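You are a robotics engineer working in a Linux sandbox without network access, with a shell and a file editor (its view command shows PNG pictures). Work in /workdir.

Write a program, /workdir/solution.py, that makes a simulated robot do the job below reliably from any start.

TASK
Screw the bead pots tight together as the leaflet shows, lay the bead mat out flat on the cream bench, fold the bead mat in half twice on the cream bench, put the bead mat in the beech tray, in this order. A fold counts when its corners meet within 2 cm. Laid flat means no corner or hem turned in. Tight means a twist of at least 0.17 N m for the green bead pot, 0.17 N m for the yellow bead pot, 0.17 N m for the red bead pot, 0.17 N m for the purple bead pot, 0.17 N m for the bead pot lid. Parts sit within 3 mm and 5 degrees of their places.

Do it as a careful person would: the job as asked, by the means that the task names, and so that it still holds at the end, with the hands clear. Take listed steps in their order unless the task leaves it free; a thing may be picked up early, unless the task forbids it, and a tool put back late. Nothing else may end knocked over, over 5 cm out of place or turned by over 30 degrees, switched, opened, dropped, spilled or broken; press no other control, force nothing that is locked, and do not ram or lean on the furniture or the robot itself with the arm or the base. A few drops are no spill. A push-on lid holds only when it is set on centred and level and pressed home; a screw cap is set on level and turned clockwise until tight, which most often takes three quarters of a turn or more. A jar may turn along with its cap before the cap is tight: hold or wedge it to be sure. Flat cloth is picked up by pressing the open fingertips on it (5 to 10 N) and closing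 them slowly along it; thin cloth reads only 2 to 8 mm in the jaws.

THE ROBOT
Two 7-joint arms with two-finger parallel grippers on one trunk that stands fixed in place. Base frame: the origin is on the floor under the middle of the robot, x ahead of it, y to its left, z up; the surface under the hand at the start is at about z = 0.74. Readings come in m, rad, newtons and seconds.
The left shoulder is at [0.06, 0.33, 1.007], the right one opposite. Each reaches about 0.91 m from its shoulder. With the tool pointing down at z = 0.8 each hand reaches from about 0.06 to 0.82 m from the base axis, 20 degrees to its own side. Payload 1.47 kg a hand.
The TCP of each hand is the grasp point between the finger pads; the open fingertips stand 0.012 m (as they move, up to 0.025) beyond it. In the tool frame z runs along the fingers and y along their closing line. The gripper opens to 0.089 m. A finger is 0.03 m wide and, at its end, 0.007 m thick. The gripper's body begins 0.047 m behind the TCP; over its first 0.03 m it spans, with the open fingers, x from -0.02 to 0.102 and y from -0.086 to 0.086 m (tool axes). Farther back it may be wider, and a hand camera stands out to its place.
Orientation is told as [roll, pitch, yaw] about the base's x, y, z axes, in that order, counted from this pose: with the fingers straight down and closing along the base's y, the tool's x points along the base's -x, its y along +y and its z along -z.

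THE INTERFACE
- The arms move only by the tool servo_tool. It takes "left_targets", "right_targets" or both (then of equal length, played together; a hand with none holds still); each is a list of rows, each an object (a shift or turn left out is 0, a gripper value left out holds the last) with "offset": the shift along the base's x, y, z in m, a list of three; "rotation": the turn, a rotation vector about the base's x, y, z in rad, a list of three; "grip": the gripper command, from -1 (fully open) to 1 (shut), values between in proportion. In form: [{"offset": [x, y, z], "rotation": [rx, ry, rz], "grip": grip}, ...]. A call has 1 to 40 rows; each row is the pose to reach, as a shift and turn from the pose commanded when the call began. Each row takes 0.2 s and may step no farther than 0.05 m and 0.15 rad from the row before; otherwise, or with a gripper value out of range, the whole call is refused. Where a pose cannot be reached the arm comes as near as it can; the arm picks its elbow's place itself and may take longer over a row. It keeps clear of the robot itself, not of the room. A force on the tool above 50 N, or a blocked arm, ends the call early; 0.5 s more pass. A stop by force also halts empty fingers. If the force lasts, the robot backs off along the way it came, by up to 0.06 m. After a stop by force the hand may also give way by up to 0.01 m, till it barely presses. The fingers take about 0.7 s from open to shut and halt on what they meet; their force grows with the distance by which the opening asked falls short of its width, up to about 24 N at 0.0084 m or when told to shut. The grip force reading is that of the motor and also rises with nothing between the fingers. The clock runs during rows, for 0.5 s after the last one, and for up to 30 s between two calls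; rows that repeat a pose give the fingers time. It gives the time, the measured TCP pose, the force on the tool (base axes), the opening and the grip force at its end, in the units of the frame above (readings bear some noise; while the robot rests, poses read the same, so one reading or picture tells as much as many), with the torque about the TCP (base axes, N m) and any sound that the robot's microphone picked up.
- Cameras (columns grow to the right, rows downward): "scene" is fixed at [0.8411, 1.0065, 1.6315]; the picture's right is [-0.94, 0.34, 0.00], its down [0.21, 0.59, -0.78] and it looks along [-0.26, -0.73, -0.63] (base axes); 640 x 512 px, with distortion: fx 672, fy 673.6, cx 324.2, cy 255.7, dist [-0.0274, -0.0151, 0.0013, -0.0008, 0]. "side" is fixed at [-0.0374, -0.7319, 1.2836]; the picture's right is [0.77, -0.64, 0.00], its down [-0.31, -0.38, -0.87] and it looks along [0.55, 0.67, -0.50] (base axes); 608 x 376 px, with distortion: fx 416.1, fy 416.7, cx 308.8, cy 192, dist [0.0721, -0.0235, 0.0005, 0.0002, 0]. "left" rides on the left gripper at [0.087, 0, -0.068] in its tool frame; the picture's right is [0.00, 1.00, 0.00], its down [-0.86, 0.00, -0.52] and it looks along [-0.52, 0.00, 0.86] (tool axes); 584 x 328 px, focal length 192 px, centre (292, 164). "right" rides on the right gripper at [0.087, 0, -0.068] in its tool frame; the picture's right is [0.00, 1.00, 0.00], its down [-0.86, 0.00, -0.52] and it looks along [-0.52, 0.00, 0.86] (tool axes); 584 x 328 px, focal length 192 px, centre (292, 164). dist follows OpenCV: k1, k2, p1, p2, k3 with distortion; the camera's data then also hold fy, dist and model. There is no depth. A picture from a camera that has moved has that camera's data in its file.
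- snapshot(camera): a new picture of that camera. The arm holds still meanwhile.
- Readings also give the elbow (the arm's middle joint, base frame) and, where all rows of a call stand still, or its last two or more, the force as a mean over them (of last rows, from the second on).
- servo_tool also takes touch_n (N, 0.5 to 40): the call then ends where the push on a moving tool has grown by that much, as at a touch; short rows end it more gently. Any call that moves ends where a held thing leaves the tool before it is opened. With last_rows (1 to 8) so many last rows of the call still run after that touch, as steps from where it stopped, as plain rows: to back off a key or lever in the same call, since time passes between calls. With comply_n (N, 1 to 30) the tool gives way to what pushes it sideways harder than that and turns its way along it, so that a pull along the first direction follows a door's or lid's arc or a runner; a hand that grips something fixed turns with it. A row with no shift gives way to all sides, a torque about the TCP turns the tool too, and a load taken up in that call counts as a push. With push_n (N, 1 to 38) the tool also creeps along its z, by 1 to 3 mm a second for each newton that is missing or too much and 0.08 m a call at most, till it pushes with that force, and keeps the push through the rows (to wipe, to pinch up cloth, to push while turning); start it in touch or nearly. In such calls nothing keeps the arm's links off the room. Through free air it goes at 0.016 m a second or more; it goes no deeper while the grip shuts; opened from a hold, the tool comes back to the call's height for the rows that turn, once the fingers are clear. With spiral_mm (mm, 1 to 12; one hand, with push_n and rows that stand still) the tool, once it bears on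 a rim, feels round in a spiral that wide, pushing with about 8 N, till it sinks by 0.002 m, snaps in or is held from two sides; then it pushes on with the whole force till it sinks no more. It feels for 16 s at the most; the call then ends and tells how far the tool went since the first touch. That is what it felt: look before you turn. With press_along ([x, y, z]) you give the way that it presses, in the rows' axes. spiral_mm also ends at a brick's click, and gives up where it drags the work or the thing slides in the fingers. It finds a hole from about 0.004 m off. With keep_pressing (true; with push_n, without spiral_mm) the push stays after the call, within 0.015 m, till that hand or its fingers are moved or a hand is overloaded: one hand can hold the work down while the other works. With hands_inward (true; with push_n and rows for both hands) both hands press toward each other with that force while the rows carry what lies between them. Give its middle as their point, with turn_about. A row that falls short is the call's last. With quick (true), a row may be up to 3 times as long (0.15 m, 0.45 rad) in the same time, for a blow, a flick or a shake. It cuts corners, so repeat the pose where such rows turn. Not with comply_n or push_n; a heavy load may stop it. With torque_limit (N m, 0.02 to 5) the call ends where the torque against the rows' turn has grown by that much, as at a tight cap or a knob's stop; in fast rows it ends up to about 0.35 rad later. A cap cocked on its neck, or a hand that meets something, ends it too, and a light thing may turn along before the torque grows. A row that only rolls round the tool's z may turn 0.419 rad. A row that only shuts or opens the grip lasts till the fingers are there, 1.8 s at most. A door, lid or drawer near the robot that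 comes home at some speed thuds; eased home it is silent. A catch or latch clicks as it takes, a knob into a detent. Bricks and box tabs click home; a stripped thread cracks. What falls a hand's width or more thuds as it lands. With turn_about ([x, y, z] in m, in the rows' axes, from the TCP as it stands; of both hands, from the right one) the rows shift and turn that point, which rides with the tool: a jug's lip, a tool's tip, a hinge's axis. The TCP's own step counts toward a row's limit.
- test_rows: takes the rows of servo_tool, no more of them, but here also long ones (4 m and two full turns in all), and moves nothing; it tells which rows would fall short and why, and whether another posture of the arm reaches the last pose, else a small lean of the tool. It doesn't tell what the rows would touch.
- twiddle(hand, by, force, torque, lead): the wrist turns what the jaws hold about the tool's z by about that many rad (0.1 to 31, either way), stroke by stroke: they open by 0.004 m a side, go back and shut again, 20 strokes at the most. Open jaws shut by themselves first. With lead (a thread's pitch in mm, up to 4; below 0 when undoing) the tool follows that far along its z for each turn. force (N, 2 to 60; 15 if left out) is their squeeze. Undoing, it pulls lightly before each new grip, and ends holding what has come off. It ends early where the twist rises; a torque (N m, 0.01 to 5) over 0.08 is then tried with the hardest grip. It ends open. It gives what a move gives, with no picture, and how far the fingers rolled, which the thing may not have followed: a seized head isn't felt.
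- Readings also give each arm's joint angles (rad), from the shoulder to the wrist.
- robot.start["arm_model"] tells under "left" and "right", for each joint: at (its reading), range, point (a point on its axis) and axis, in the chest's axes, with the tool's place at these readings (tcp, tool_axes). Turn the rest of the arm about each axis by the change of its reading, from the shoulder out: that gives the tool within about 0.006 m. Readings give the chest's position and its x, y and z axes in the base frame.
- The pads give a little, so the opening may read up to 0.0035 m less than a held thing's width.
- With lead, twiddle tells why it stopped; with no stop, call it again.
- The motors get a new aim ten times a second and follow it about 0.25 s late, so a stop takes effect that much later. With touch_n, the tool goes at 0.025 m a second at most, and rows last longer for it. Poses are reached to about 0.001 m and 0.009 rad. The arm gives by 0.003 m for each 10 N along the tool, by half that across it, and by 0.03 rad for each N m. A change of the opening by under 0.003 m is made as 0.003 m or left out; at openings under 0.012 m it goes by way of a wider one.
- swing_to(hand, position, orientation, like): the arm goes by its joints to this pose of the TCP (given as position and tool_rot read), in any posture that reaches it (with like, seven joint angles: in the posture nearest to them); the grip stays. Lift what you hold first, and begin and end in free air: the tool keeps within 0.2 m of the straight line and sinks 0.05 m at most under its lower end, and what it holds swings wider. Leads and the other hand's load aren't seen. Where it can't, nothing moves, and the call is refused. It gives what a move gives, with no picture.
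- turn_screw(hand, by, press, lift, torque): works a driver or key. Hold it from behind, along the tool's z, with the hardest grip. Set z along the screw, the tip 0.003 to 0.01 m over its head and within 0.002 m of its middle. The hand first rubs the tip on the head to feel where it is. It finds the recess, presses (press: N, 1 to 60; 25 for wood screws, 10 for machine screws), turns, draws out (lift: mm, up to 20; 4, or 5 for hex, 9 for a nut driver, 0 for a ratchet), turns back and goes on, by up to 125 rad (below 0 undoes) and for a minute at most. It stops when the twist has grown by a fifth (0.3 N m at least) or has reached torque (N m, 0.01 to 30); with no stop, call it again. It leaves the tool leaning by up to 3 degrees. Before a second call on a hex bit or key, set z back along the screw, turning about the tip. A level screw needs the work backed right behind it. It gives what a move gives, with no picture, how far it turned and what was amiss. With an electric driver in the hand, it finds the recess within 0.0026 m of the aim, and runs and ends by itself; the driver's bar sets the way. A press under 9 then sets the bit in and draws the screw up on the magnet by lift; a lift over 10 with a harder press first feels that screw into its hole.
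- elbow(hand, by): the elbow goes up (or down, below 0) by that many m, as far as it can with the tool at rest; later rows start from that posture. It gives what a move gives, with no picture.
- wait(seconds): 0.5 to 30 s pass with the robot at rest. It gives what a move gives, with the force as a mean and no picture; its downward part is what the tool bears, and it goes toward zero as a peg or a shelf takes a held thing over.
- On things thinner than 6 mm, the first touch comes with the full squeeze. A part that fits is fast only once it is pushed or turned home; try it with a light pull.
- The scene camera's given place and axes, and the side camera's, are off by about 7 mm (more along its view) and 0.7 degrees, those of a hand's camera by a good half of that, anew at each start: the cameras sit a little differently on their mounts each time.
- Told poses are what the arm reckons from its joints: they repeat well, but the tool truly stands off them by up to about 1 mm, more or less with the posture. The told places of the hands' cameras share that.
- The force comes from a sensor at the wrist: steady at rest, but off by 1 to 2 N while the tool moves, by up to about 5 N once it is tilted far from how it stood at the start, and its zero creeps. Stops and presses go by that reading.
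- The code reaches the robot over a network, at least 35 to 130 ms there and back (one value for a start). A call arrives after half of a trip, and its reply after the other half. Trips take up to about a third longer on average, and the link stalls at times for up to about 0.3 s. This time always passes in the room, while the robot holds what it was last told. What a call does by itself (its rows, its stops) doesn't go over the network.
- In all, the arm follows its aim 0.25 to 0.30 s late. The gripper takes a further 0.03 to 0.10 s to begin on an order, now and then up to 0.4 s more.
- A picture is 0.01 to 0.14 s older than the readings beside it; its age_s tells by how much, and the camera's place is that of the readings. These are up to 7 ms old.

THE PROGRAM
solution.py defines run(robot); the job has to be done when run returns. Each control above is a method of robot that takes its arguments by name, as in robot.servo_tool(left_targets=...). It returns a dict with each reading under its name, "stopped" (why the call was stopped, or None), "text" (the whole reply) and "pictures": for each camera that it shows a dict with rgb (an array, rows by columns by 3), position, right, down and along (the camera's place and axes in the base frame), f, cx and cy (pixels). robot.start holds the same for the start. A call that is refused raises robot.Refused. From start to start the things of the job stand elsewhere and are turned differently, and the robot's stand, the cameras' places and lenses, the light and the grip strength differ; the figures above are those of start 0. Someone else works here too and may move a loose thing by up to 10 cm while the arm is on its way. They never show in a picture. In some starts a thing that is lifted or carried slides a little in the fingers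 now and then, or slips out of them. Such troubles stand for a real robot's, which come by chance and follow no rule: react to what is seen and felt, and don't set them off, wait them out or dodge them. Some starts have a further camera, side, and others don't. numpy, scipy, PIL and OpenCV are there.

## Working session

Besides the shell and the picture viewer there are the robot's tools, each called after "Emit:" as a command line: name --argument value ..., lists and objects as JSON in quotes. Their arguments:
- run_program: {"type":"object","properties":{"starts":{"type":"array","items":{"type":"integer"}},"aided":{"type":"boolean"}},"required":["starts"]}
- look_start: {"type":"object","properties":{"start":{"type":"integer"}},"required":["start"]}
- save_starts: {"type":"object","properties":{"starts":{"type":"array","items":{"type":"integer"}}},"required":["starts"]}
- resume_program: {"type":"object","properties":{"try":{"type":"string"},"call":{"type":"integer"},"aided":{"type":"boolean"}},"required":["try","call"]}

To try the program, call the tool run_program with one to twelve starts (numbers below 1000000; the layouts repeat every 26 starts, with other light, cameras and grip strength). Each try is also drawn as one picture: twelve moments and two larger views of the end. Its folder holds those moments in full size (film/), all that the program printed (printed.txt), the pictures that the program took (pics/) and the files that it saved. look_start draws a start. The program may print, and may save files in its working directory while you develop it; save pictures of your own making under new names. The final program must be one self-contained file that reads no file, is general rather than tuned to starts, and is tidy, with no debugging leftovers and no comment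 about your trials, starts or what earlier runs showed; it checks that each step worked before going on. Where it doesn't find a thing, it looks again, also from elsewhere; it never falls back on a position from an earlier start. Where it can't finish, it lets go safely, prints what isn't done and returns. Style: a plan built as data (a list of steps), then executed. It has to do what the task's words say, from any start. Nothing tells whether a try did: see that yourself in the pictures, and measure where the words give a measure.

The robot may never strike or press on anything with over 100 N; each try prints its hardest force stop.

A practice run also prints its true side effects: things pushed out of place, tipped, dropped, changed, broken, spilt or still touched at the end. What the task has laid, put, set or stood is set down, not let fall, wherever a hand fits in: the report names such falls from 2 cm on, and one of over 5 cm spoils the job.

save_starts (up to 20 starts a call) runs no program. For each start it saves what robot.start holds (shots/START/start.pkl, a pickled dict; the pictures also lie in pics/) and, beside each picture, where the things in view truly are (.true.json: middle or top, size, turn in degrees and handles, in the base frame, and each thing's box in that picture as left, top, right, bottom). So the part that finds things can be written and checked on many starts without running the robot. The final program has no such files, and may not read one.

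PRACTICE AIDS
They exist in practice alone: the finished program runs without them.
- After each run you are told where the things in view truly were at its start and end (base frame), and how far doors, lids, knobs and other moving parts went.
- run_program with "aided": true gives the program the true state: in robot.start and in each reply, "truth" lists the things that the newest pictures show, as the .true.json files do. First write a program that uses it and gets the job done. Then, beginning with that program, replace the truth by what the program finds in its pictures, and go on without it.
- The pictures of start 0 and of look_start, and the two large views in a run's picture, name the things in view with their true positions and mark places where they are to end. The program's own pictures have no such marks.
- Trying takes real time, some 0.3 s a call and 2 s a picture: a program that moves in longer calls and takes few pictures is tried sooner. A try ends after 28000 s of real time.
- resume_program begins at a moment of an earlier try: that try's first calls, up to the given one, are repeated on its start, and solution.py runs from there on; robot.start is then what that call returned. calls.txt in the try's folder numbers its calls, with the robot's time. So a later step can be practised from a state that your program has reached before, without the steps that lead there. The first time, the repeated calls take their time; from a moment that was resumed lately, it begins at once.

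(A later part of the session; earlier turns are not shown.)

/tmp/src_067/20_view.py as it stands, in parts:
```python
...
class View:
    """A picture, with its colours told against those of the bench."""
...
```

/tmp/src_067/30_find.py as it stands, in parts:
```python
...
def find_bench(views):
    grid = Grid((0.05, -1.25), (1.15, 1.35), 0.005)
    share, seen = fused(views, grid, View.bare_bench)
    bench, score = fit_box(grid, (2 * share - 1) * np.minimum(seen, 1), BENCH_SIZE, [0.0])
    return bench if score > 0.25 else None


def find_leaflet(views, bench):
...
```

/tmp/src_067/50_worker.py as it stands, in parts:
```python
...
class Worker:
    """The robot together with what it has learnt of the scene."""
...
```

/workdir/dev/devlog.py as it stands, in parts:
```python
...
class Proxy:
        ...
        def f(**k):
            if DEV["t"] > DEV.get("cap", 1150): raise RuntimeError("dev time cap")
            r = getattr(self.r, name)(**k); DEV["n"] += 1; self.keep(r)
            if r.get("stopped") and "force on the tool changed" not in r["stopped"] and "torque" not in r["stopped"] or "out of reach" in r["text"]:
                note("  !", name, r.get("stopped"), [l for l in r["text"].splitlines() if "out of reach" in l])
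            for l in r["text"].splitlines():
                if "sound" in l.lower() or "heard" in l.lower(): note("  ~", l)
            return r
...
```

```bash
cd /workdir/dev; sed -n 1,141p src/20_view.py; sed -n '/^def levels/,$p' src/30_find.py | head -150
```

```text
# ---------------------------------------------------------------- pictures

class Grid:
    """Square cells on the bench plane; rows run along x, columns along y."""

    def __init__(self, low, high, cell):
        self.low, self.cell = np.asarray(low, float), cell
        self.xs, self.ys = (np.arange(a, b, cell) for a, b in zip(low, high))
        self.points = np.stack(np.meshgrid(self.xs, self.ys, indexing="ij"), -1)

    @classmethod
    def around(cls, xy, reach, cell):
        return cls(np.asarray(xy)[:2] - reach, np.asarray(xy)[:2] + reach, cell)

    def place(self, index):
        return self.low + np.asarray(index) * self.cell

    def best(self, values):
        index = np.unravel_index(np.argmax(values), values.shape)
        return self.place(index), float(values[index])

    def value(self, values, xy):
        index = np.moveaxis((np.asarray(xy) - self.low) / self.cell, -1, 0)
        return ndimage.map_coordinates(values.astype(np.float32), index, order=1)

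    def ring_mean(self, values, inner, outer):
        span = np.arange(-round(outer / self.cell), round(outer / self.cell) + 1) * self.cell
        radius = np.hypot(*np.meshgrid(span, span))
        kernel = ((radius >= inner) & (radius <= outer)).astype(np.float32)
        return cv2.filter2D(values.astype(np.float32), -1, kernel / kernel.sum())


class Camera:
    """A hand's camera: its lens, and what is learnt of how it sits on its mount and shows the bench."""

    def __init__(self, picture):
        self.focal = np.array([picture["f"], picture.get("fy", picture["f"])], float)
        self.centre = np.array([picture["cx"], picture["cy"]], float)
        self.lens = picture.get("dist")
        self.mount = np.zeros(6)
        self.bench_chroma = None

    def pixels(self, local, mount):
        """Where points, given in the camera's told axes, show in its picture."""
        seen = (local - mount[:3]) @ Rotation.from_rotvec(mount[3:]).as_matrix()
        flat = seen[..., :2] / np.maximum(seen[..., 2:], 1e-3)
        if self.lens is not None:
            k1, k2, p1, p2, k3 = self.lens
            flat = np.clip(flat, -2.0, 2.0)
            square = (flat ** 2).sum(-1, keepdims=True)
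            flat = (flat * (1 + square * (k1 + square * (k2 + square * k3)))
                    + 2 * flat * (flat @ (p2, p1))[..., None] + square * (p2, p1))
        return self.centre + self.focal * flat


class View:
    """A picture, with its colours told against those of the bench."""

    def __init__(self, picture, camera):
        self.camera = camera
        self.origin = np.array(picture["position"], float)
        self.frame = np.array([picture[axis] for axis in ("right", "down", "along")], float)
        self.rgb = np.asarray(picture["rgb"], np.float32)
        red, green, blue = np.moveaxis(np.log(self.rgb + 8), -1, 0)
        self.light = (red + green + blue) / 3
        self.chroma = (red - green) / math.sqrt(2) + 1j * (red + green - 2 * blue) / math.sqrt(6)
        self.take_out_bench()
        self.clear = self.not_fingers()

    def take_out_bench(self):
        if self.camera.bench_chroma is None:
            patch = above(Grid.around(self.origin[:2] + (0.17, 0.0), (0.13, 0.35), 0.005).points, 0.0)
            bright = self.sample(self.light, patch, np.nan)
            bright = bright > np.nanpercentile(bright, 45)
            self.camera.bench_chroma = complex(*(np.median(self.sample(part, patch)[bright])
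                                                 for part in (self.chroma.real, self.chroma.imag)))
        self.chroma -= self.camera.bench_chroma
        bench = (np.abs(self.chroma) < 0.06) & (self.light > np.percentile(self.light, 30))
        self.light -= np.median(self.light[bench]) if bench.sum() > 500 else np.percentile(self.light, 90)

    def not_fingers(self):
        chroma = self.smooth_chroma(1.5)
        dark = (self.light < -1.15) & ((chroma * toward_hue(MAT_HUE)).real < 0.33) & (np.abs(chroma) < 0.45)
        labels = ndimage.label(cv2.morphologyEx(dark.astype(np.uint8), cv2.MORPH_OPEN, np.ones((5, 5), np.uint8)))[0]
        fingers = np.isin(labels, labels[-45:]) & (labels > 0)
        return 1.0 - cv2.dilate(fingers.astype(np.uint8), np.ones((5, 5), np.uint8)).astype(np.float32)

    def smooth_chroma(self, blur):
        real, imaginary = (cv2.GaussianBlur(part, (0, 0), blur) for part in (self.chroma.real, self.chroma.imag))
        return real + 1j * imaginary

    def hide(self, corners):
        """Leaves out what a solid with these corners covers."""
        points = np.concatenate([np.linspace(a, b, 12) for a in corners for b in corners])
        points = points[(points - self.origin) @ self.frame[2] > 0.02]
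        if len(points) > 2:
            cv2.fillConvexPoly(self.clear, cv2.convexHull(self.pixels(points).round().astype(np.int32)), 0.0)

    def pixels(self, points):
        return self.camera.pixels((points - self.origin) @ self.frame.T, self.camera.mount)

    @staticmethod
    def at_pixels(image, pixels, outside=0.0):
        table = pixels.reshape(-1, pixels.shape[-2], 2).astype(np.float32)
        values = cv2.remap(np.ascontiguousarray(image, np.float32), np.clip(table, -9, 9999), None,
                           cv2.INTER_LINEAR, borderValue=outside)
        return values.reshape(pixels.shape[:-1])

    def sample(self, image, points, outside=0.0):
        return self.at_pixels(image, self.pixels(points), outside)

    def tint(self, hue, strength):
        """Each pixel's share, 0 to 1, of a colour."""
        turned = self.chroma * toward_hue(hue)
        return np.clip((turned.real - 1.5 * np.maximum(np.abs(turned.imag) - 0.03, 0)) / strength, 0, 1)

    def dots(self):
        """Light specks such as beads show; edges and creases do not count."""
        green = cv2.GaussianBlur(self.rgb[..., 1], (0, 0), 0.6)
        slant = np.eye(7, dtype=np.uint8)
        lines = np.ones((1, 7), np.uint8), np.ones((7, 1), np.uint8), slant, slant[::-1].copy()
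        smooth = np.max([cv2.morphologyEx(green, cv2.MORPH_OPEN, line) for line in lines], axis=0)
        return (green - smooth) / np.percentile(green, 85)

    def whiteness(self):
        """How much bluer and how much lighter than the bench the pale pixels are, and which they are."""
        pale = (np.abs(self.chroma) < 0.33) * self.clear
        bluer = (self.chroma * toward_hue(LID.hue)).real
        return bluer / LID.strength, (self.light + 0.8 * bluer) / 0.4, pale

    def bare_bench(self):
        chroma = self.smooth_chroma(1.0)
        lines = np.abs(cv2.GaussianBlur(self.light, (0, 0), 0.8) - cv2.GaussianBlur(self.light, (0, 0), 2.0))
        return ((np.abs(chroma) < 0.14) & ((chroma * toward_hue(LID.hue)).real < 0.075)
                & (cv2.GaussianBlur(lines, (0, 0), 1.5) < 0.03)).astype(np.float32)


def toward_hue(hue):
    return np.complex64(np.exp(-1j * math.radians(hue)))


def levels(stack, foot=0.0):
    """The parts of a stack with the heights of their feet, the topmost first."""
    return [(part, foot + POT_PITCH * level) for level, part in enumerate(stack)][::-1]


def top_response(view, part, grid, foot):
    """How much each cell looks like the middle of a part's top, and whether the view shows the cell."""
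    points = above(grid.points, foot + min(part.height, 0.02))
    seen = view.sample(view.clear, points)

    def contrast(image, weight, inner, outer):
        values = view.sample(image, points) * weight
        middle, ring = (grid.ring_mean(values, *span) / np.maximum(grid.ring_mean(weight, *span), 0.05)
                        for span in ((0, 0.018), (inner, outer)))
        return middle, ring

    if part is LID:
        bluer, lighter, pale = view.whiteness()
        pale = view.sample(pale, points)
        gains = [np.subtract(*contrast(image, pale, 0.032, 0.042)) for image in (bluer, lighter + 0.3 * bluer)]
        response = np.clip(np.minimum(*gains), 0, 1) * grid.ring_mean(pale, 0, 0.02) ** 2
    else:
        middle, ring = contrast(view.tint(part.hue, part.strength), seen, 0.042, 0.052)
        response = middle - ring
        if part is BLUE:
            beads = grid.ring_mean(view.sample(view.dots(), above(grid.points, foot + BEAD_HEIGHT)), 0, 0.015)
            beads = np.clip((beads - 0.008) / 0.02, 0, 1)
            response = (middle - (1 - 0.7 * beads) * ring) * (0.55 + 0.45 * beads)
    nearness = (0.35 / np.linalg.norm(points - view.origin, axis=-1)) ** 2
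    return response, np.clip(5 * grid.ring_mean(seen, 0, 0.025) - 4, 0, 1) * nearness


def wall_response(view, part, grid, foot):
    """How much the wall of a pot inside a tower would show that pot's colour, for a tower on each cell."""
    facing = view.origin[:2] - grid.points
    wall = grid.points + POT_RADIUS * facing / np.linalg.norm(facing, axis=-1, keepdims=True)
    tint = cv2.GaussianBlur(view.tint(part.hue, 0.3 * part.strength) * view.clear, (0, 0), 1.0)
    return np.clip(1.6 * grid.ring_mean(view.sample(tint, above(wall, foot + 0.006)), 0, 0.008), 0, 1)


def spot(views, stack, grid, allowed=True):
    """The rough place of a part, or of a tower of parts, by all views together, and how sure it is."""
    (top, foot), *lower = levels(stack)
    total = weights = 0.0
    for view in views:
        response, weight = top_response(view, top, grid, foot)
        walls = [wall_response(view, part, grid, foot) for part, foot in lower[:3]]
        total = total + weight * (2 * response + sum(walls)) / (2 + len(walls))
        weights = weights + weight
    return grid.best(total / np.maximum(weights, 0.4) * allowed)


class Outline:
    """The clearest edges in a view of a part, or of the top of a tower, as points about its axis."""

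    def __init__(self, view, stack, guess, foot=0.0):
        self.view, self.guess = view, np.asarray(guess, float)
        near = heading(view.origin[:2] - guess) + np.linspace(-1.5, 1.5, 32)
        (top, foot), *lower = levels(stack, foot)
        if top is LID:
            arcs = [(top, np.linspace(0, math.tau, 56, endpoint=False), POT_RADIUS - 0.0003, foot + top.height, 1.0),
                    (top, near[4:-4], POT_RADIUS, foot, 0.7)]
        else:
            arcs = [(top, near, POT_RADIUS, foot, 1.0), (top, near[2:-2], BEAD_RADIUS, foot + top.height, 0.45),
                    (top, near[2:-2] + math.pi, BEAD_RADIUS, foot + BEAD_HEIGHT, 0.6)]
        arcs += [(part, near, POT_RADIUS, foot, 0.6) for part, foot in lower[:1]]
        rows = np.array([(*(radius * toward(a)), z, *toward(a), 0.0, weight, TOWER.index(part))
                         for part, angles, radius, z, weight in arcs for a in angles])
        self.points, self.weights = rows[:, :3], rows[:, 6]
        self.parts = [(rows[:, 7] == TOWER.index(part), self.images(part)) for part in stack[-2:]]
        rim = above(guess, 0.0) + self.points
        normals = view.pixels(rim + 0.001 * rows[:, 3:6]) - view.pixels(rim)
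        self.normals = normals / np.linalg.norm(normals, axis=-1, keepdims=True)

    def images(self, part):
        if part is LID:
            return [cv2.GaussianBlur(image, (0, 0), 0.7) for image in (self.view.light, self.view.whiteness()[0])]
        return [self.view.tint(part.hue, part.strength * 1.3)]

    def steps(self, pixels):
        """How much like the edge that belongs there each pixel looks, and whether it is in sight."""
        inner, outer = pixels - 1.3 * self.normals, pixels + 1.3 * self.normals
        likeness = np.zeros(pixels.shape[:-1])
        for own, images in self.parts:
            steps = [View.at_pixels(image, inner[..., own, :]) - View.at_pixels(image, outer[..., own, :])
                     for image in images]
            likeness[..., own] = (0.6 * np.tanh(steps[0] / 0.4) if len(steps) == 1 else
                                  0.6 * np.tanh(np.abs(steps[0]) / 0.12) + 0.2 * np.tanh(steps[1] / 0.5) - 0.1)
        return likeness, View.at_pixels(self.view.clear, outer)

    def fit(self, reach=0.012):
        """The place of the axis, and the outline's contrast there."""
        xy, contrast = self.guess, 0.0
        for span, cell in ((reach, 0.001), (0.00125, 0.00025)):
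            grid = Grid.around(xy, span + cell / 4, cell)
            steps, seen = self.steps(self.view.pixels(above(grid.points, 0.0)[:, :, None] + self.points))
            seen = seen * self.weights
            xy, contrast = grid.best((steps * seen).sum(-1) / np.maximum(seen.sum(-1), 0.7 * self.weights.sum()))
        return xy, contrast

    def stretches(self, xy):
        """Where the edge runs, stretch by stretch: points about the axis, their pixels and the edge's normals."""
        pixels = self.view.pixels(above(xy, 0.0) + self.points)
        shifts = np.linspace(-1, 1, 41) * (1.0 + 0.05 * np.ptp(pixels[:, 0]))
        steps, seen = self.steps(pixels + shifts[:, None, None] * self.normals)
        steps = ndimage.gaussian_filter(steps * (seen > 0.99).all(0), (1.5, 1.5), mode="nearest")
        best = steps.argmax(0)
        good = (self.weights == 1) & (steps.max(0) > 0.17) & (best > 0) & (best < len(shifts) - 1)
        good &= np.arange(len(good)) % 4 == 1
        return self.points[good], (pixels + shifts[best, None] * self.normals)[good], self.normals[good]


@dataclass(frozen=True)
class Sighting:
    """The outline, in one view, of a landmark: a part for as long as it stays in one place."""
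    view: View
    landmark: int
    xy: np.ndarray
    points: np.ndarray
    pixels: np.ndarray
    normals: np.ndarray


def calibrate(cameras, sightings):
    """Fits the cameras' mounts and the landmarks to all sightings; returns the landmarks' places."""
    landmarks = {sighting.landmark: sighting.xy for sighting in sightings}
    spread = np.tile([0.004, 0.004, 0.008, 0.007, 0.007, 0.007], len(cameras))
    tables = {}
    for s in sightings:
        tables.setdefault(s.view.camera, []).extend(
            (list(landmarks).index(s.landmark), point - s.view.origin, s.view.frame, pixel, normal)
            for point, pixel, normal in zip(s.points, s.pixels, s.normals))
    tables = {camera: [np.array(column) for column in zip(*rows)] for camera, rows in tables.items() if rows}

    def errors(values):
        mounts = dict(zip(cameras, (values[:spread.size] * spread).reshape(-1, 6)))
        places = above(values[spread.size:].reshape(-1, 2), 0.0)
        misses = [((camera.pixels(np.einsum("nij,nj->ni", frames, places[index] + points), mounts[camera]) - pixels)
                   * normals).sum(-1) / 0.6 for camera, (index, points, frames, pixels, normals) in tables.items()]
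        return np.concatenate([*misses, values[:spread.size], (values - first)[spread.size:] / 0.01])

    first = np.concatenate([np.concatenate([camera.mount for camera in cameras]) / spread, *landmarks.values()])
    scale = np.concatenate([np.ones(spread.size), np.full(2 * len(landmarks), 0.002)])
    values = optimize.least_squares(errors, first, x_scale=scale, loss="soft_l1", max_nfev=25).x
    for camera, mount in zip(cameras, (values[:spread.size] * spread).reshape(-1, 6)):
        camera.mount = mount
    return dict(zip(landmarks, values[spread.size:].reshape(-1, 2)))
```

```bash
cd /workdir/runs/067_start21; rm -f ../../view/s.png; python3 - <<'E'
import cv2, glob, numpy as np
fs=sorted(f for f in glob.glob('pics/0[0-2]*.png') if 'left' in f or 'right' in f)
print(fs[:16])
ims=[cv2.putText(cv2.resize(cv2.imread(f),None,fx=.62,fy=.62,interpolation=cv2.INTER_AREA),f[5:-4],(2,12),0,.4,(0,0,255),1) for f in [fs[i] for i in (0,2,3,8,9,10)]]
cv2.imwrite('/workdir/view/s.png', np.vstack([np.hstack(ims[:3]),np.hstack(ims[3:])]))
E
```

```text
['pics/000_left.png', 'pics/000_right.png', 'pics/002_left.png', 'pics/003_right.png', 'pics/007_left.png', 'pics/008_right.png', 'pics/010_left.png', 'pics/011_right.png', 'pics/020_left.png', 'pics/024_right.png', 'pics/027_right.png']
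```

View /workdir/view/s.png

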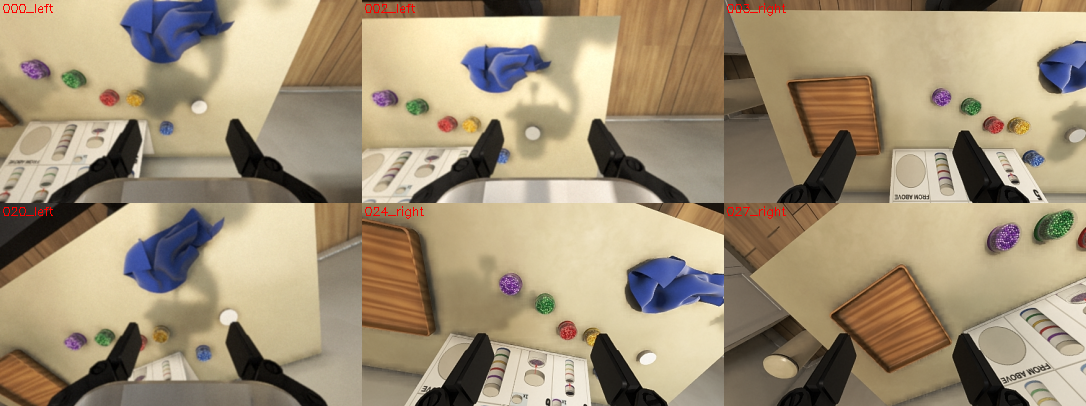

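```bash
cd /workdir/dev; sed -n '1,/^def spot/p' src/30_find.py | grep -n -A45 "^def find_bench" | cut -c1-170; grep -n -B1 -A32 "^def find_leaflet" src/30_find.py; grep -n -A10 "^def leaflet_corners" src/*.py; cat S.py | head; cat > t16.py <<'E'
import sys, glob, json, cv2, numpy as np
sys.path.insert(0,'/workdir'); import solution as S
S.note=lambda *a: None
def load(run, n=8):
    files = sorted(f for f in glob.glob(f"/workdir/runs/{run}/pics/*.png") if "left" in f or "right" in f)[:n]
    pics = [("left" if "left" in f else "right", dict(json.load(open(f[:-3] + "json")), rgb=cv2.imread(f)[..., ::-1])) for f in files]
    class R: start = {"pictures": dict(pics[:2])}
    w = S.Worker(R); return w, [S.View(p, w.cameras[s]) for s, p in pics]
if __name__=="__main__":
  for r in sys.argv[1:]:
    w, views = load(r); b = S.find_bench(views); l = S.find_leaflet(views, b); print(r, b.centre, l.centre, l.size, l.yaw)
E
python3 t16.py 067_start21 067_start7 067_start9
```

```text
58:def find_bench(views):
59-    grid = Grid((0.05, -1.25), (1.15, 1.35), 0.005)
60-    share, seen = fused(views, grid, View.bare_bench)
61-    bench, score = fit_box(grid, (2 * share - 1) * np.minimum(seen, 1), BENCH_SIZE, [0.0])
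62-    return bench if score > 0.25 else None
63-
64-
65-def find_leaflet(views, bench):
66-    grid = Grid(bench.low + (0.25, 0.0), bench.high + (0.05, 0.0), 0.004)
67-    paper, seen = fused(views, grid, lambda view: (1 - view.bare_bench()) * (np.abs(view.smooth_chroma(2.5)) < 0.24))
68-    evidence = (2 * paper - 1) * np.minimum(seen, 1) * (bench.outside(grid.points) < -0.02)
69-    leaflet, score = fit_box(grid, evidence, np.array([LEAFLET_DEPTH, LEAFLET_WIDTH]),
70-                             np.radians(np.arange(-4, 5, 1.0)), depth=0.08)
71-    return leaflet if score > 0.25 else None
72-
73-
74-def leaflet_corners(leaflet):
75-    """The corners of the wedge that the leaning leaflet takes up."""
76-    grown = replace(leaflet, size=leaflet.size + 0.012).corners
77-    return np.concatenate([above(grown, 0.0), above(grown[[0, 3]] - 0.03 * toward(leaflet.yaw), LEAFLET_HEIGHT)])
78-
79-
80-def can_corners(xy, height):
81-    rim = xy + POT_RADIUS * np.array([toward(angle) for angle in np.arange(8) * math.tau / 8])
82-    return np.concatenate([above(rim, 0.0), above(rim, height)])
83-
84-
85-def find_tray(views, bench, last=None):
86-    """The tray; if its last place is given, exactly, from views that were taken above it."""
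87-    if last is None:
88-        grid, height, yaws = Grid(bench.low, bench.high, 0.004), TRAY_HEIGHT * 0.7, np.radians(np.arange(-90, 90, 2))
89-    else:
90-        grid, height, yaws = Grid.around(last.centre, 0.3, 0.002), TRAY_HEIGHT, last.yaw + np.radians(np.arange(-20, 21))
91-    share, seen = fused(views, grid, lambda view: view.tint(TRAY_HUE, 0.3), height)
92-    evidence = (2 * share - 1) * np.minimum(seen, 1) * (bench.outside(grid.points) < -0.01)
93-    tray, score = fit_box(grid, evidence, TRAY_SIZE, yaws)
94-    return tray if score > 0.4 else None
95-
96-
97-def mat_share(view):
98-    return view.tint(MAT_HUE, 0.5)
99-
100-
101-def levels(stack, foot=0.0):
102-    """The parts of a stack with the heights of their feet, the topmost first."""
103-    return [(part, foot + POT_PITCH * level) for level, part in enumerate(stack)][::-1]
64-
65:def find_leaflet(views, bench):
66-    grid = Grid(bench.low + (0.25, 0.0), bench.high + (0.05, 0.0), 0.004)
67-    paper, seen = fused(views, grid, lambda view: (1 - view.bare_bench()) * (np.abs(view.smooth_chroma(2.5)) < 0.24))
68-    evidence = (2 * paper - 1) * np.minimum(seen, 1) * (bench.outside(grid.points) < -0.02)
69-    leaflet, score = fit_box(grid, evidence, np.array([LEAFLET_DEPTH, LEAFLET_WIDTH]),
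70-                             np.radians(np.arange(-4, 5, 1.0)), depth=0.08)
71-    return leaflet if score > 0.25 else None
72-
73-
74-def leaflet_corners(leaflet):
75-    """The corners of the wedge that the leaning leaflet takes up."""
76-    grown = replace(leaflet, size=leaflet.size + 0.012).corners
77-    return np.concatenate([above(grown, 0.0), above(grown[[0, 3]] - 0.03 * toward(leaflet.yaw), LEAFLET_HEIGHT)])
78-
79-
80-def can_corners(xy, height):
81-    rim = xy + POT_RADIUS * np.array([toward(angle) for angle in np.arange(8) * math.tau / 8])
82-    return np.concatenate([above(rim, 0.0), above(rim, height)])
83-
84-
85-def find_tray(views, bench, last=None):
86-    """The tray; if its last place is given, exactly, from views that were taken above it."""
87-    if last is None:
88-        grid, height, yaws = Grid(bench.low, bench.high, 0.004), TRAY_HEIGHT * 0.7, np.radians(np.arange(-90, 90, 2))
89-    else:
90-        grid, height, yaws = Grid.around(last.centre, 0.3, 0.002), TRAY_HEIGHT, last.yaw + np.radians(np.arange(-20, 21))
91-    share, seen = fused(views, grid, lambda view: view.tint(TRAY_HUE, 0.3), height)
92-    evidence = (2 * share - 1) * np.minimum(seen, 1) * (bench.outside(grid.points) < -0.01)
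93-    tray, score = fit_box(grid, evidence, TRAY_SIZE, yaws)
94-    return tray if score > 0.4 else None
95-
96-
97-def mat_share(view):
src/30_find.py:74:def leaflet_corners(leaflet):
src/30_find.py-75-    """The corners of the wedge that the leaning leaflet takes up."""
src/30_find.py-76-    grown = replace(leaflet, size=leaflet.size + 0.012).corners
src/30_find.py-77-    return np.concatenate([above(grown, 0.0), above(grown[[0, 3]] - 0.03 * toward(leaflet.yaw), LEAFLET_HEIGHT)])
src/30_find.py-78-
src/30_find.py-79-
src/30_find.py-80-def can_corners(xy, height):
src/30_find.py-81-    rim = xy + POT_RADIUS * np.array([toward(angle) for angle in np.arange(8) * math.tau / 8])
src/30_find.py-82-    return np.concatenate([above(rim, 0.0), above(rim, height)])
src/30_find.py-83-
src/30_find.py-84-
import glob
exec(''.join(open(f).read() for f in sorted(glob.glob('/workdir/dev/src/*.py'))))
067_start21 [ 0.535 -0.195] [ 0.721 -0.145] [0.195 0.42 ] 0.0
067_start7 [ 0.535 -0.185] [ 0.721 -0.171] [0.195 0.42 ] 0.017453292519943295
067_start9 [ 0.535 -0.195] [ 0.713 -0.221] [0.195 0.42 ] -0.05235987755982989
```

```bash
cd /workdir/dev && wc -l src/*.py && ls x && cat src/80_mat.py
```

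```text
    74 src/00_head.py
   235 src/10_motion.py
   141 src/20_view.py
   249 src/30_find.py
    95 src/35_shape.py
   124 src/40_scene.py
   200 src/50_worker.py
   361 src/60_pots.py
   275 src/70_cloth.py
   392 src/80_mat.py
    63 src/90_plan.py
  2209 total
a1.py
a2.py
a3.py
a4.py
b0.py
b1.py
b2.py
b3.py
b4.py
bed.py
c4.py
e1.py
e2.py
e3.py
e4.py
e5.py
f.py
full.py
full2.py
g.py
lib.py
# ---------------------------------------------------------------- laying the mat flat

MAT_DIAGONAL = math.hypot(MAT_LONG, MAT_SHORT)
TIP_DEPTH = 0.026
LAYING_MOVES = 24


def square_to(way):
    return np.array([-way[1], way[0]])


def tip_pinch(xy, inward):
    return Pinch(xy + TIP_DEPTH * inward, square_to(inward), 0.044)


def hem_pinch(tip, partner):
    """A pinch by a corner that closes along the hem which leads to another corner."""
    arm, other = tip.arms_toward(partner)
    along = unit(partner - tip.xy)
    inward = square_to(along) * np.sign(square_to(along) @ other)
    along = arm if abs(arm @ inward) < 0.2 else along
    return Pinch(tip.xy + 0.046 * along + 0.018 * inward, -along, 0.04, one_sided=True)


def loose_tip(worker, shape):
    """The tip of a heap that is most likely a corner of the mat and that the left hand can get at."""
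    scene = worker.scene

    def merit(tip):
        inside = tip.xy + TIP_DEPTH * tip.inward
        cramped = max(0.06 - scene.gap(np.array([*above(inside, 0.02), 0.0])), 0, scene.bench.outside(inside) + 0.02)
        trails = tip.angle < 2.0 and tip.inward @ worker.trailing < -0.6
        return (dist(tip.xy, shape.centre) - 0.04 * max(tip.angle - 1.6, 0) + 0.12 * trails - 3 * cramped
                + 3 * min(spare_reach("left", above(inside, 0.03)), 0))

    return max(shape.tips(widest=math.pi), key=merit)


def trail_out(worker, tip):
    """Hangs the mat by a tip and trails it out to the left; returns the tip at its far end."""
    arms, scene = worker.arms, worker.scene
    end = np.array([scene.bench.low[0] + 0.14, min(scene.bench.high[1] - 0.07, mat_line(scene) + 0.36)])
    worker.rest("right")
    pinch(worker, {"left": tip_pinch(tip.xy, tip.inward)})
    hang_by_one(worker, "left", end - 0.52 * ALONG_Y, MAT_DIAGONAL + 0.005, -math.pi / 2 - heading(tip.inward))
    lay_down(worker, "left", end, ALONG_Y, 0.52)
    shape = outline_of_mat(worker, look_down(worker, {"right": end - 0.36 * ALONG_Y}))
    if not shape.found:
        raise Setback("the bead mat's far end is not to be seen")
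    return max(shape.tips(widest=math.pi), key=lambda far: dist(far.xy, arms.at("left")[:2]))


def hang_diagonal(worker, shape):
    """Finds a diagonal by trailing the mat, draws it taut and lays it down, so that the other corners trail."""
    tip = trail_out(worker, loose_tip(worker, shape))
    diagonal = worker.arms.at("left")[:2] - tip.xy
    if diagonal[1] < 0.2:
        raise Setback("the bead mat stays bunched up")
    pinch(worker, {"right": tip_pinch(tip.xy, unit(tip.inward + unit(diagonal)))})
    hang_by_two(worker, 0.1, 0.26, slack=0.012)
    draw_taut(worker, MAT_DIAGONAL - 2 * TIP_DEPTH - 0.008, 2.0)
    draw_along(worker, ((-0.05, 0.26), (-0.05, 0.16), (0.1, 0.06), (0.225, DRAG_HEIGHT)))
    spread_out(worker, SIDES)


def hem_flaw(hem):
    """How unlike a long hem that lies straight the line between two tips is."""
    left, right = hem
    bends = [math.acos(min(tip.arms_toward(other.xy)[0] @ unit(other.xy - tip.xy), 1)) for tip, other in (hem, hem[::-1])]
    return (sum(bends) + 0.7 * sum(abs(tip.angle - math.pi / 2) for tip in hem)
            + 15 * abs(dist(left.xy, right.xy) - MAT_LONG + 0.005))


def crossing(hem, other):
    """Where two hems cross, well away from their ends; or None."""
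    a, b, c, d = (tip.xy for tip in (*hem, *other))
    shares = np.linalg.lstsq(np.array([b - a, c - d]).T, c - a, rcond=None)[0]
    return a + shares[0] * (b - a) if np.abs(shares - 0.5).max() < 0.42 else None


def hem_shows(view, hem, notch):
    """How clearly a hem shows, near a notch in the outline, as a dark line on the layer under it."""
    way, cell = unit(hem[0].xy - hem[1].xy), 0.0006
    along, across = np.meshgrid(np.arange(-0.1, 0.1, cell), np.arange(-0.016, 0.016, cell), indexing="ij")
    points = above(notch + along[..., None] * way + across[..., None] * square_to(way), 0.003)
    on_mat = ndimage.minimum_filter(view.sample(mat_share(view) * view.clear, points) > 0.6, 15)
    lines = on_mat * ndimage.gaussian_filter(view.sample(view.light, points), (2, 1.6), order=(0, 2))
    best = np.zeros(lines.shape[1])
    for row in lines[::5]:
        best = ndimage.maximum_filter1d(best, 3) + row
    note("shows", round(best.max(), 3), hem[0].xy.round(2), hem[1].xy.round(2))  # dev
    return best.max()


def graspable(scene, hem):
    """Whether two corners lie so that each hand can get at one."""
    left, right = (tip.xy for tip in hem)
    return (dist(left, right) > 0.26 and unit(left - right)[1] > 0.4
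            and all(scene.bench.outside(tip.xy + TIP_DEPTH * tip.inward) < -0.008
                    and spare_reach(side, above(tip.xy, 0.03)) > -0.08 for side, tip in zip(SIDES, hem)))


def free_hem(worker, shape):
    """Two corners, the left one first, with a long hem between them that nothing lies on; or None."""
    def flaw(hem):
        return hem_flaw(hem) + 0.8 * (worker.trailing @ (hem[0].xy + hem[1].xy - 2 * shape.centre) < 0)

    hems = sorted(itertools.combinations(sorted(shape.tips(), key=lambda tip: -tip.xy[1]), 2), key=flaw)
    note("hems", [(round(float(flaw(hem)), 2), (hem[0].xy * 100).round().tolist(), (hem[1].xy * 100).round().tolist()) for hem in hems[:2]])  # dev
    if not hems or flaw(hems[0]) > 2.0:
        return None
    best = hems[0]
    for rival in hems[1:]:
        notch = crossing(best, rival)
        if notch is not None and hem_flaw(rival) < 2.6 and 0.4 < shape.share < 0.7:
            view = look_down(worker, {"left" if notch[1] > 0 else "right": notch}, 0.085)[0]
            show_notch(view, notch)  # dev
            best = max((best, rival), key=lambda hem: hem_shows(view, hem, notch))
            break
    return best if graspable(worker.scene, best) else None


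def lay_by_hem(worker, shape, hem, overturn=False):
    """Hangs the mat by a long hem and lays it out with that hem leading, if need be on its other face."""
    left, right = hem
    near = square_to(left.xy - right.xy) @ (shape.centre - right.xy) < 0 and not overturn
    pinch(worker, {"left": hem_pinch(left, right.xy), "right": hem_pinch(right, left.xy)})
    hang_by_two(worker, 0.32 if near else 0.1, 0.28, slack=0.012)
    draw_taut(worker, MAT_LONG - 0.06, 1.2)
    if near:
        draw_along(worker, ((0.32, 0.27), (0.2, 0.2), (0.07, DRAG_HEIGHT + 0.012), (0.045, DRAG_HEIGHT)))
        spread_out(worker, SIDES)
    elif overturn:
        draw_along(worker, ((-0.07, 0.27), (-0.07, 0.19), (0.17, 0.07), (0.25, 0.055)))
        release(worker, SIDES)
    else:
        draw_along(worker, ((-0.03, 0.27), (-0.03, 0.17), (0.17, DRAG_HEIGHT + 0.012), (0.275, DRAG_HEIGHT)))
        spread_out(worker, SIDES)


def scrape(worker, shape, hem):
    """Draws the mat by its sound hem over the bench's edge, which opens a flap under it or turns that one up."""
    left, right = hem
    lay_by_hem(worker, shape, hem, overturn=square_to(left.xy - right.xy) @ (shape.centre - right.xy) < 0)


def sound_hem(worker, shape):
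    """The long hem that has no blunt corner, or None."""
    for ends in ([0, 1], [3, 2]):
        if not shape.blunt[ends].any():
            hem = tuple(min(shape.tips(), key=lambda tip: dist(tip.xy, corner)) for corner in shape.corners[ends])
            if hem_flaw(hem) < 1.2 and graspable(worker.scene, hem):
                return hem
    return None


def brush(worker, shape):
    """Brushes outward just above the mat where most of a corner is missing, to turn back a flap that lies on top."""
    creases = [(shape.rim[np.argmin(np.linalg.norm(shape.rim - corner, axis=1))], corner) for corner in shape.box.corners]
    crease, corner = max(creases, key=lambda pair: dist(*pair))
    way, side = unit(corner - crease), "left" if corner[1] > shape.centre[1] else "right"
    worker.rest(other_side(side))
    poses = touch_poses(worker, {side: (2 * crease - corner - 0.035 * way, way)}, 0.0)
    touch_down(worker, poses)
    end = leaned(side, poses[side].over(corner))
    worker.arms.go(side, end, end.raised(0.07), step=0.012)


def smooth(worker, shape):
    """Strokes the two corners of the side that lacks most apart."""
    first = np.argmax(shape.lacks)
    ends = sorted(shape.corners[[first, (first + 1) % 4]], key=heading, reverse=True)
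    strokes = {}
    for side, corner, other in zip(SIDES, ends, ends[::-1]):
        outward = unit(corner - shape.centre)
        strokes[side] = corner - 0.024 * outward, 0.03 * unit(unit(corner - other) + 0.25 * outward)
    stroke(worker, strokes)


def fetch(worker, shape):
    """Lifts the mat off the tray and lays it on the bench."""
    worker.rest("left")
    pinch(worker, {"right": Pinch(shape.centre, ALONG_Y)})
    hang_by_one(worker, "right", shape.centre, 0.3, 0.0)
    abandon_mat(worker)


def next_move(worker, shape, moves, gain):
    """What to do next to a mat that has had some moves, with the arguments for it; None once it lies flat."""
    bench = worker.scene.bench
    strokes = len(list(itertools.takewhile(lambda move: move is smooth, reversed(moves))))
    spread = shape.share > 0.86 and bench.outside(shape.rim).max() < 0.01 and shape.rim[:, 0].max() < bench.low[0] + 0.34
    note("flat?", round(shape.share, 3), (shape.lacks * 1000).round(), round(shape.dents * 1000), shape.blunt * 1)  # dev
    if worker.scene.tray.outside(shape.centre) < 0.03:
        return fetch, ()
    if spread and shape.blunt.any():
        if moves[-1:] != [brush]:
            return brush, ()
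        if scrape not in moves[-3:] and (hem := sound_hem(worker, shape)):
            return scrape, (hem,)
    elif spread:
        if shape.share > 0.955 and shape.lacks.max() < 0.013 + 0.001 * strokes and shape.dents < 0.009 + 0.001 * strokes:
            return None
        if strokes < 3 and shape.lacks.max() < 0.045 and (not strokes or gain > 0.01 or shape.lacks.max() < 0.025):
            return smooth, ()
    strip = shape.share > 0.47 and shape.box.size[0] * shape.box.size[1] < 0.6 * MAT_LONG * MAT_SHORT
    hopeful = strip or shape.share > 0.65 or moves[-1:] == [hang_diagonal] or (moves and gain > 0.06)
    since = list(itertools.takewhile(lambda move: move is not hang_diagonal, reversed(moves)))
    if hopeful and since.count(lay_by_hem) < 4 and (hem := free_hem(worker, shape)):
        return lay_by_hem, (hem,)
    return hang_diagonal, ()


def lay_flat(worker):
    """Hangs the mat by a diagonal, then by its long hems, and smooths it, till all of it lies open."""
    moves, share = [], 0.0
    for _ in range(LAYING_MOVES):
        shape = see_mat(worker)
        choice, share = next_move(worker, shape, moves, shape.share - share), shape.share
        if choice is None:
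            return
        move, arguments = choice
        moves.append(move)
        note("ACT", move.__name__.split("_")[-1])  # dev
        try:
            move(worker, shape, *arguments)
        except Setback:
            note("setback", sys.exc_info()[1])  # dev
            abandon_mat(worker)
    raise Trouble("the bead mat would not lie flat")


# ---------------------------------------------------------------- folding the mat and putting it away

EDGE_DEPTH, FROM_HEM, SLANT = 0.044, 0.044, 0.8


def see_tray(worker):
    """Looks at the tray from above, from more places if it is not where it was."""
    scene, views = worker.scene, []
    for aside in (0.0, 0.12, -0.12):
        views += look_down(worker, {"right": scene.tray.centre + aside * ALONG_Y})
        if tray := find_tray(views, scene.bench, scene.tray):
            note("tray", tray.centre, round(tray.yaw, 3), DEV["truth"].get("beech tray", {}).get("centre"), DEV["truth"].get("beech tray", {}).get("yaw"))  # dev
            scene.tray = tray
            return tray
    raise Trouble("the tray is nowhere to be seen")


def left_rim(tray):
    """The middle of the tray's left rim, and the way that leads out of the tray over it."""
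    out, depth = max(((toward(tray.yaw + turn * math.pi / 2), tray.size[turn % 2]) for turn in range(4)),
                     key=lambda option: option[0][1])
    return tray.centre + out * depth / 2, out


def check_fold(shape, size):
    """Layers that miss each other make the outline larger than the packet, or dent it."""
    over = shape.box.size - size
    note("folded?", (over * 1000).round(1), round(shape.share, 3), round(shape.dents * 1000), layers(), "GAP", gaps())  # dev
    if over.max() > 0.016 or over.min() < -0.022 or shape.dents > 0.016:
        raise Setback("the corners of the fold do not meet")


def lopsided(worker, side):
    """How much more of the mat lies beyond a hand that pinches its middle line than before it."""
    arms, view = worker.arms, worker.look(side)
    inward = unit(arms.at(other_side(side)) - arms.at(side))[:2]
    depths, spans = np.meshgrid(np.arange(0.01, 0.06, 0.01), np.arange(0.06, 0.16, 0.001), indexing="ij")
    beyond, before = (view.sample(mat_share(view), above(arms.at(side)[:2] + depths[..., None] * inward + sign * spans[..., None]
                                                         * square_to(inward) * OUTWARD[side], 0.002)) > 0.5 for sign in (1, -1))
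    return 0.001 * np.median(beyond.sum(1) - before.sum(1))


def fold_lengthwise(worker):
    """Lifts the mat by its middle line, so that the halves hang together, and lays it with one end on the tray's rim."""
    see_tray(worker)
    near_left, near_right, far_right, far_left = see_mat(worker).corners
    name_layers(far_left, near_left, near_right, far_right)  # dev
    ends = {"left": (near_left + far_left) / 2, "right": (near_right + far_right) / 2}
    along = unit(ends["left"] - ends["right"])
    pinch(worker, {side: Pinch(end - 0.02 * OUTWARD[side] * along + 0.0015 * square_to(along), square_to(along))
                   for side, end in ends.items()})
    misses = [lopsided(worker, side) for side in SIDES]
    note("lopsided", np.array(misses) * 1000, true_flanks(worker))  # dev
    if max(map(abs, misses)) > 0.012:
        raise Setback("the bead mat was not taken by its middle")
    lay_strip(worker)
    check_fold(see_mat(worker), (MAT_LONG + 0.005, MAT_SHORT / 2 + 0.005))


def lay_strip(worker):
    """Lowers the doubled mat beside the bench and draws it up over the edge."""
    middle, angle, _ = hands_line(worker.arms)
    swing(worker, [(*middle, angle, 0.18)])
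    draw_along(worker, ((-0.045, 0.19), (-0.045, 0.1), (0.055, DRAG_HEIGHT + 0.012), (0.21, DRAG_HEIGHT)))
    note("drawn", layers(True))  # dev
    slip_off(worker, ALONG_X, 0.02)
    worker.scene.mat_at -= 0.04 * worker.trailing


def take_edge(worker, side, edge, inward, dip):
    """One finger pins all layers down while the other, coming along the bench, turns their edge up against it."""
    worker.rest(other_side(side))
    tip = edge + EDGE_DEPTH * inward
    pinch(worker, {side: Pinch(tip, -inward, EDGE_DEPTH + 0.012, one_sided=True)}, dip)
    closeup(worker, side)  # dev
    return tip


def slanting(side, tip, height, way, tilt):
    """A shut hand with its fingertips at a place and its fingers slanting down along a way (or, below zero, against it)."""
    pose = Pose(np.zeros(3), wrap(heading(way) - math.pi / 2) + OUTWARD[side] * math.pi, roll=-tilt)
    return replace(pose, at=above(tip, height) - tip_length(0) * pose.axes[:, 2])


def drawn_off(pose):
    """Where a slanting hand stands once it has left the edge that it held."""
    return pose.over(pose.at[:2] - 0.052 * unit(pose.axes[:2, 2]), pose.height + 0.02)


def slanted(side, tip, height, way, tilt):
    """A shut hand that slants as much as its reach allows, up to a tilt."""
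    poses = [slanting(side, tip, height, way, less) for less in np.linspace(tilt, math.copysign(0.15, tilt), 14)]
    return next((pose for pose in poses if reaches(side, pose, drawn_off(pose))), poses[-1])


def draw_off(worker, side, width):
    """Opens a slanting hand a little and draws it off the mat."""
    arms = worker.arms
    pose = arms.pose(side)
    back = drawn_off(pose)
    arms.go(side, pose.raised(0.002, width=width / 2), pose.raised(0.003, width=width), settle=1)
    note("opened", layers(True))  # dev
    arms.go(side, back, back.raised(0.05, roll=pose.roll * 0.6), leaned(side, back.raised(0.1, roll=0.0)), step=0.02)
    worker.pinches.clear()


@contextlib.contextmanager
def pinned(worker, xy, way):
    """Meanwhile the right hand's fingertips, slanting along a way, hold the mat down, if they get there."""
    arms = worker.arms
    poses = [slanting("right", xy, 0.003, way, tilt) for tilt in np.arange(0.45, 1.05, 0.05)]
    pose = next((replace(pose, width=0.0) for pose in poses if reaches("right", pose, pose.raised(0.06))), None)
    if pose and not worker.travel("right", pose.raised(0.06), settle=0):
        arms.go("right", pose.raised(0.016), step=0.015)
        arms.go("right", pose, step=0.005, settle=1, touch_n=4)
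    note("pin", pose and pose.roll, arms.read("right", "ft_force"), arms.pose("right").height, layers(True))  # dev
    yield
    if pose:
        arms.go("right", arms.pose("right").raised(0.06), step=0.02)


def fold_across(worker):
    """Takes both layers of the right end and turns them over, like a page, on to the left end."""
    strip = see_mat(worker)
    near_left, near_right, far_right, far_left = strip.corners
    along = toward(strip.box.yaw)
    tip = take_edge(worker, "left", near_right + FROM_HEM * unit(far_right - near_right), along, F2["dip"])
    goal = near_left + FROM_HEM * unit(far_left - near_left) - (EDGE_DEPTH + F2["extra"]) * along
    last = slanted("left", goal, 0.015, along, -SLANT).roll
    move_mat(worker, {"left": [slanting("left", tip + (goal - tip) * (1 - math.cos(math.pi * share)) / 2,
                                        0.015 + 0.105 * math.sin(math.pi * share), along, -last * share)
                               for share in np.linspace(0.1, 1, 10)]}, step=0.02, settle=1, upright=False)
    note("turned", last, worker.arms.opening("left"), layers(True))  # dev
    with pinned(worker, goal - 0.05 * along, along):
        draw_off(worker, "left", 0.016)
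    worker.scene.mat_at = goal - 0.04 * along
    check_fold(see_mat(worker), (MAT_LONG / 2, MAT_SHORT / 2))


def put_in_tray(worker):
    """Takes the packet by its fold and draws it over the tray's rim, so that its layers trail together."""
    tray = see_tray(worker)
    packet = see_mat(worker).box
    along, (_, out) = toward(packet.yaw), left_rim(tray)
    tip = take_edge(worker, "right", packet.place((-packet.size[0] / 2, 0.0)), along, 0.06)
    end = tray.centre - (MAT_LONG / 4 - EDGE_DEPTH) * out + square_to(out) * np.clip(tray.centre[0] - 0.52, 0, 0.03)
    stations = ((tip - 0.04 * along, 0.065, along, 0.5), (end + 0.17 * out, 0.065, out, SLANT),
                (end + 0.07 * out, 0.065, out, SLANT), (end + 0.02 * out, 0.04, out, SLANT), (end, 0.02, out, SLANT))
    move_mat(worker, {"right": [slanted("right", *station) for station in stations]}, step=0.018, settle=1, upright=False)
    note("laid", worker.arms.read("right", "ft_force"), layers(True))  # dev
    draw_off(worker, "right", 0.02)
    worker.scene.mat_at = tray.centre
    shape = see_mat(worker, TRAY_FLOOR + 0.004)
    note("in tray", tray.outside(shape.rim).max())  # dev
    check_fold(shape, (MAT_LONG / 2, MAT_SHORT / 2))
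    if tray.outside(shape.rim).max() > 0:
        raise Setback("the bead mat hangs over the tray's rim")


F2 = dict(dip=0.085, extra=0.0)
```

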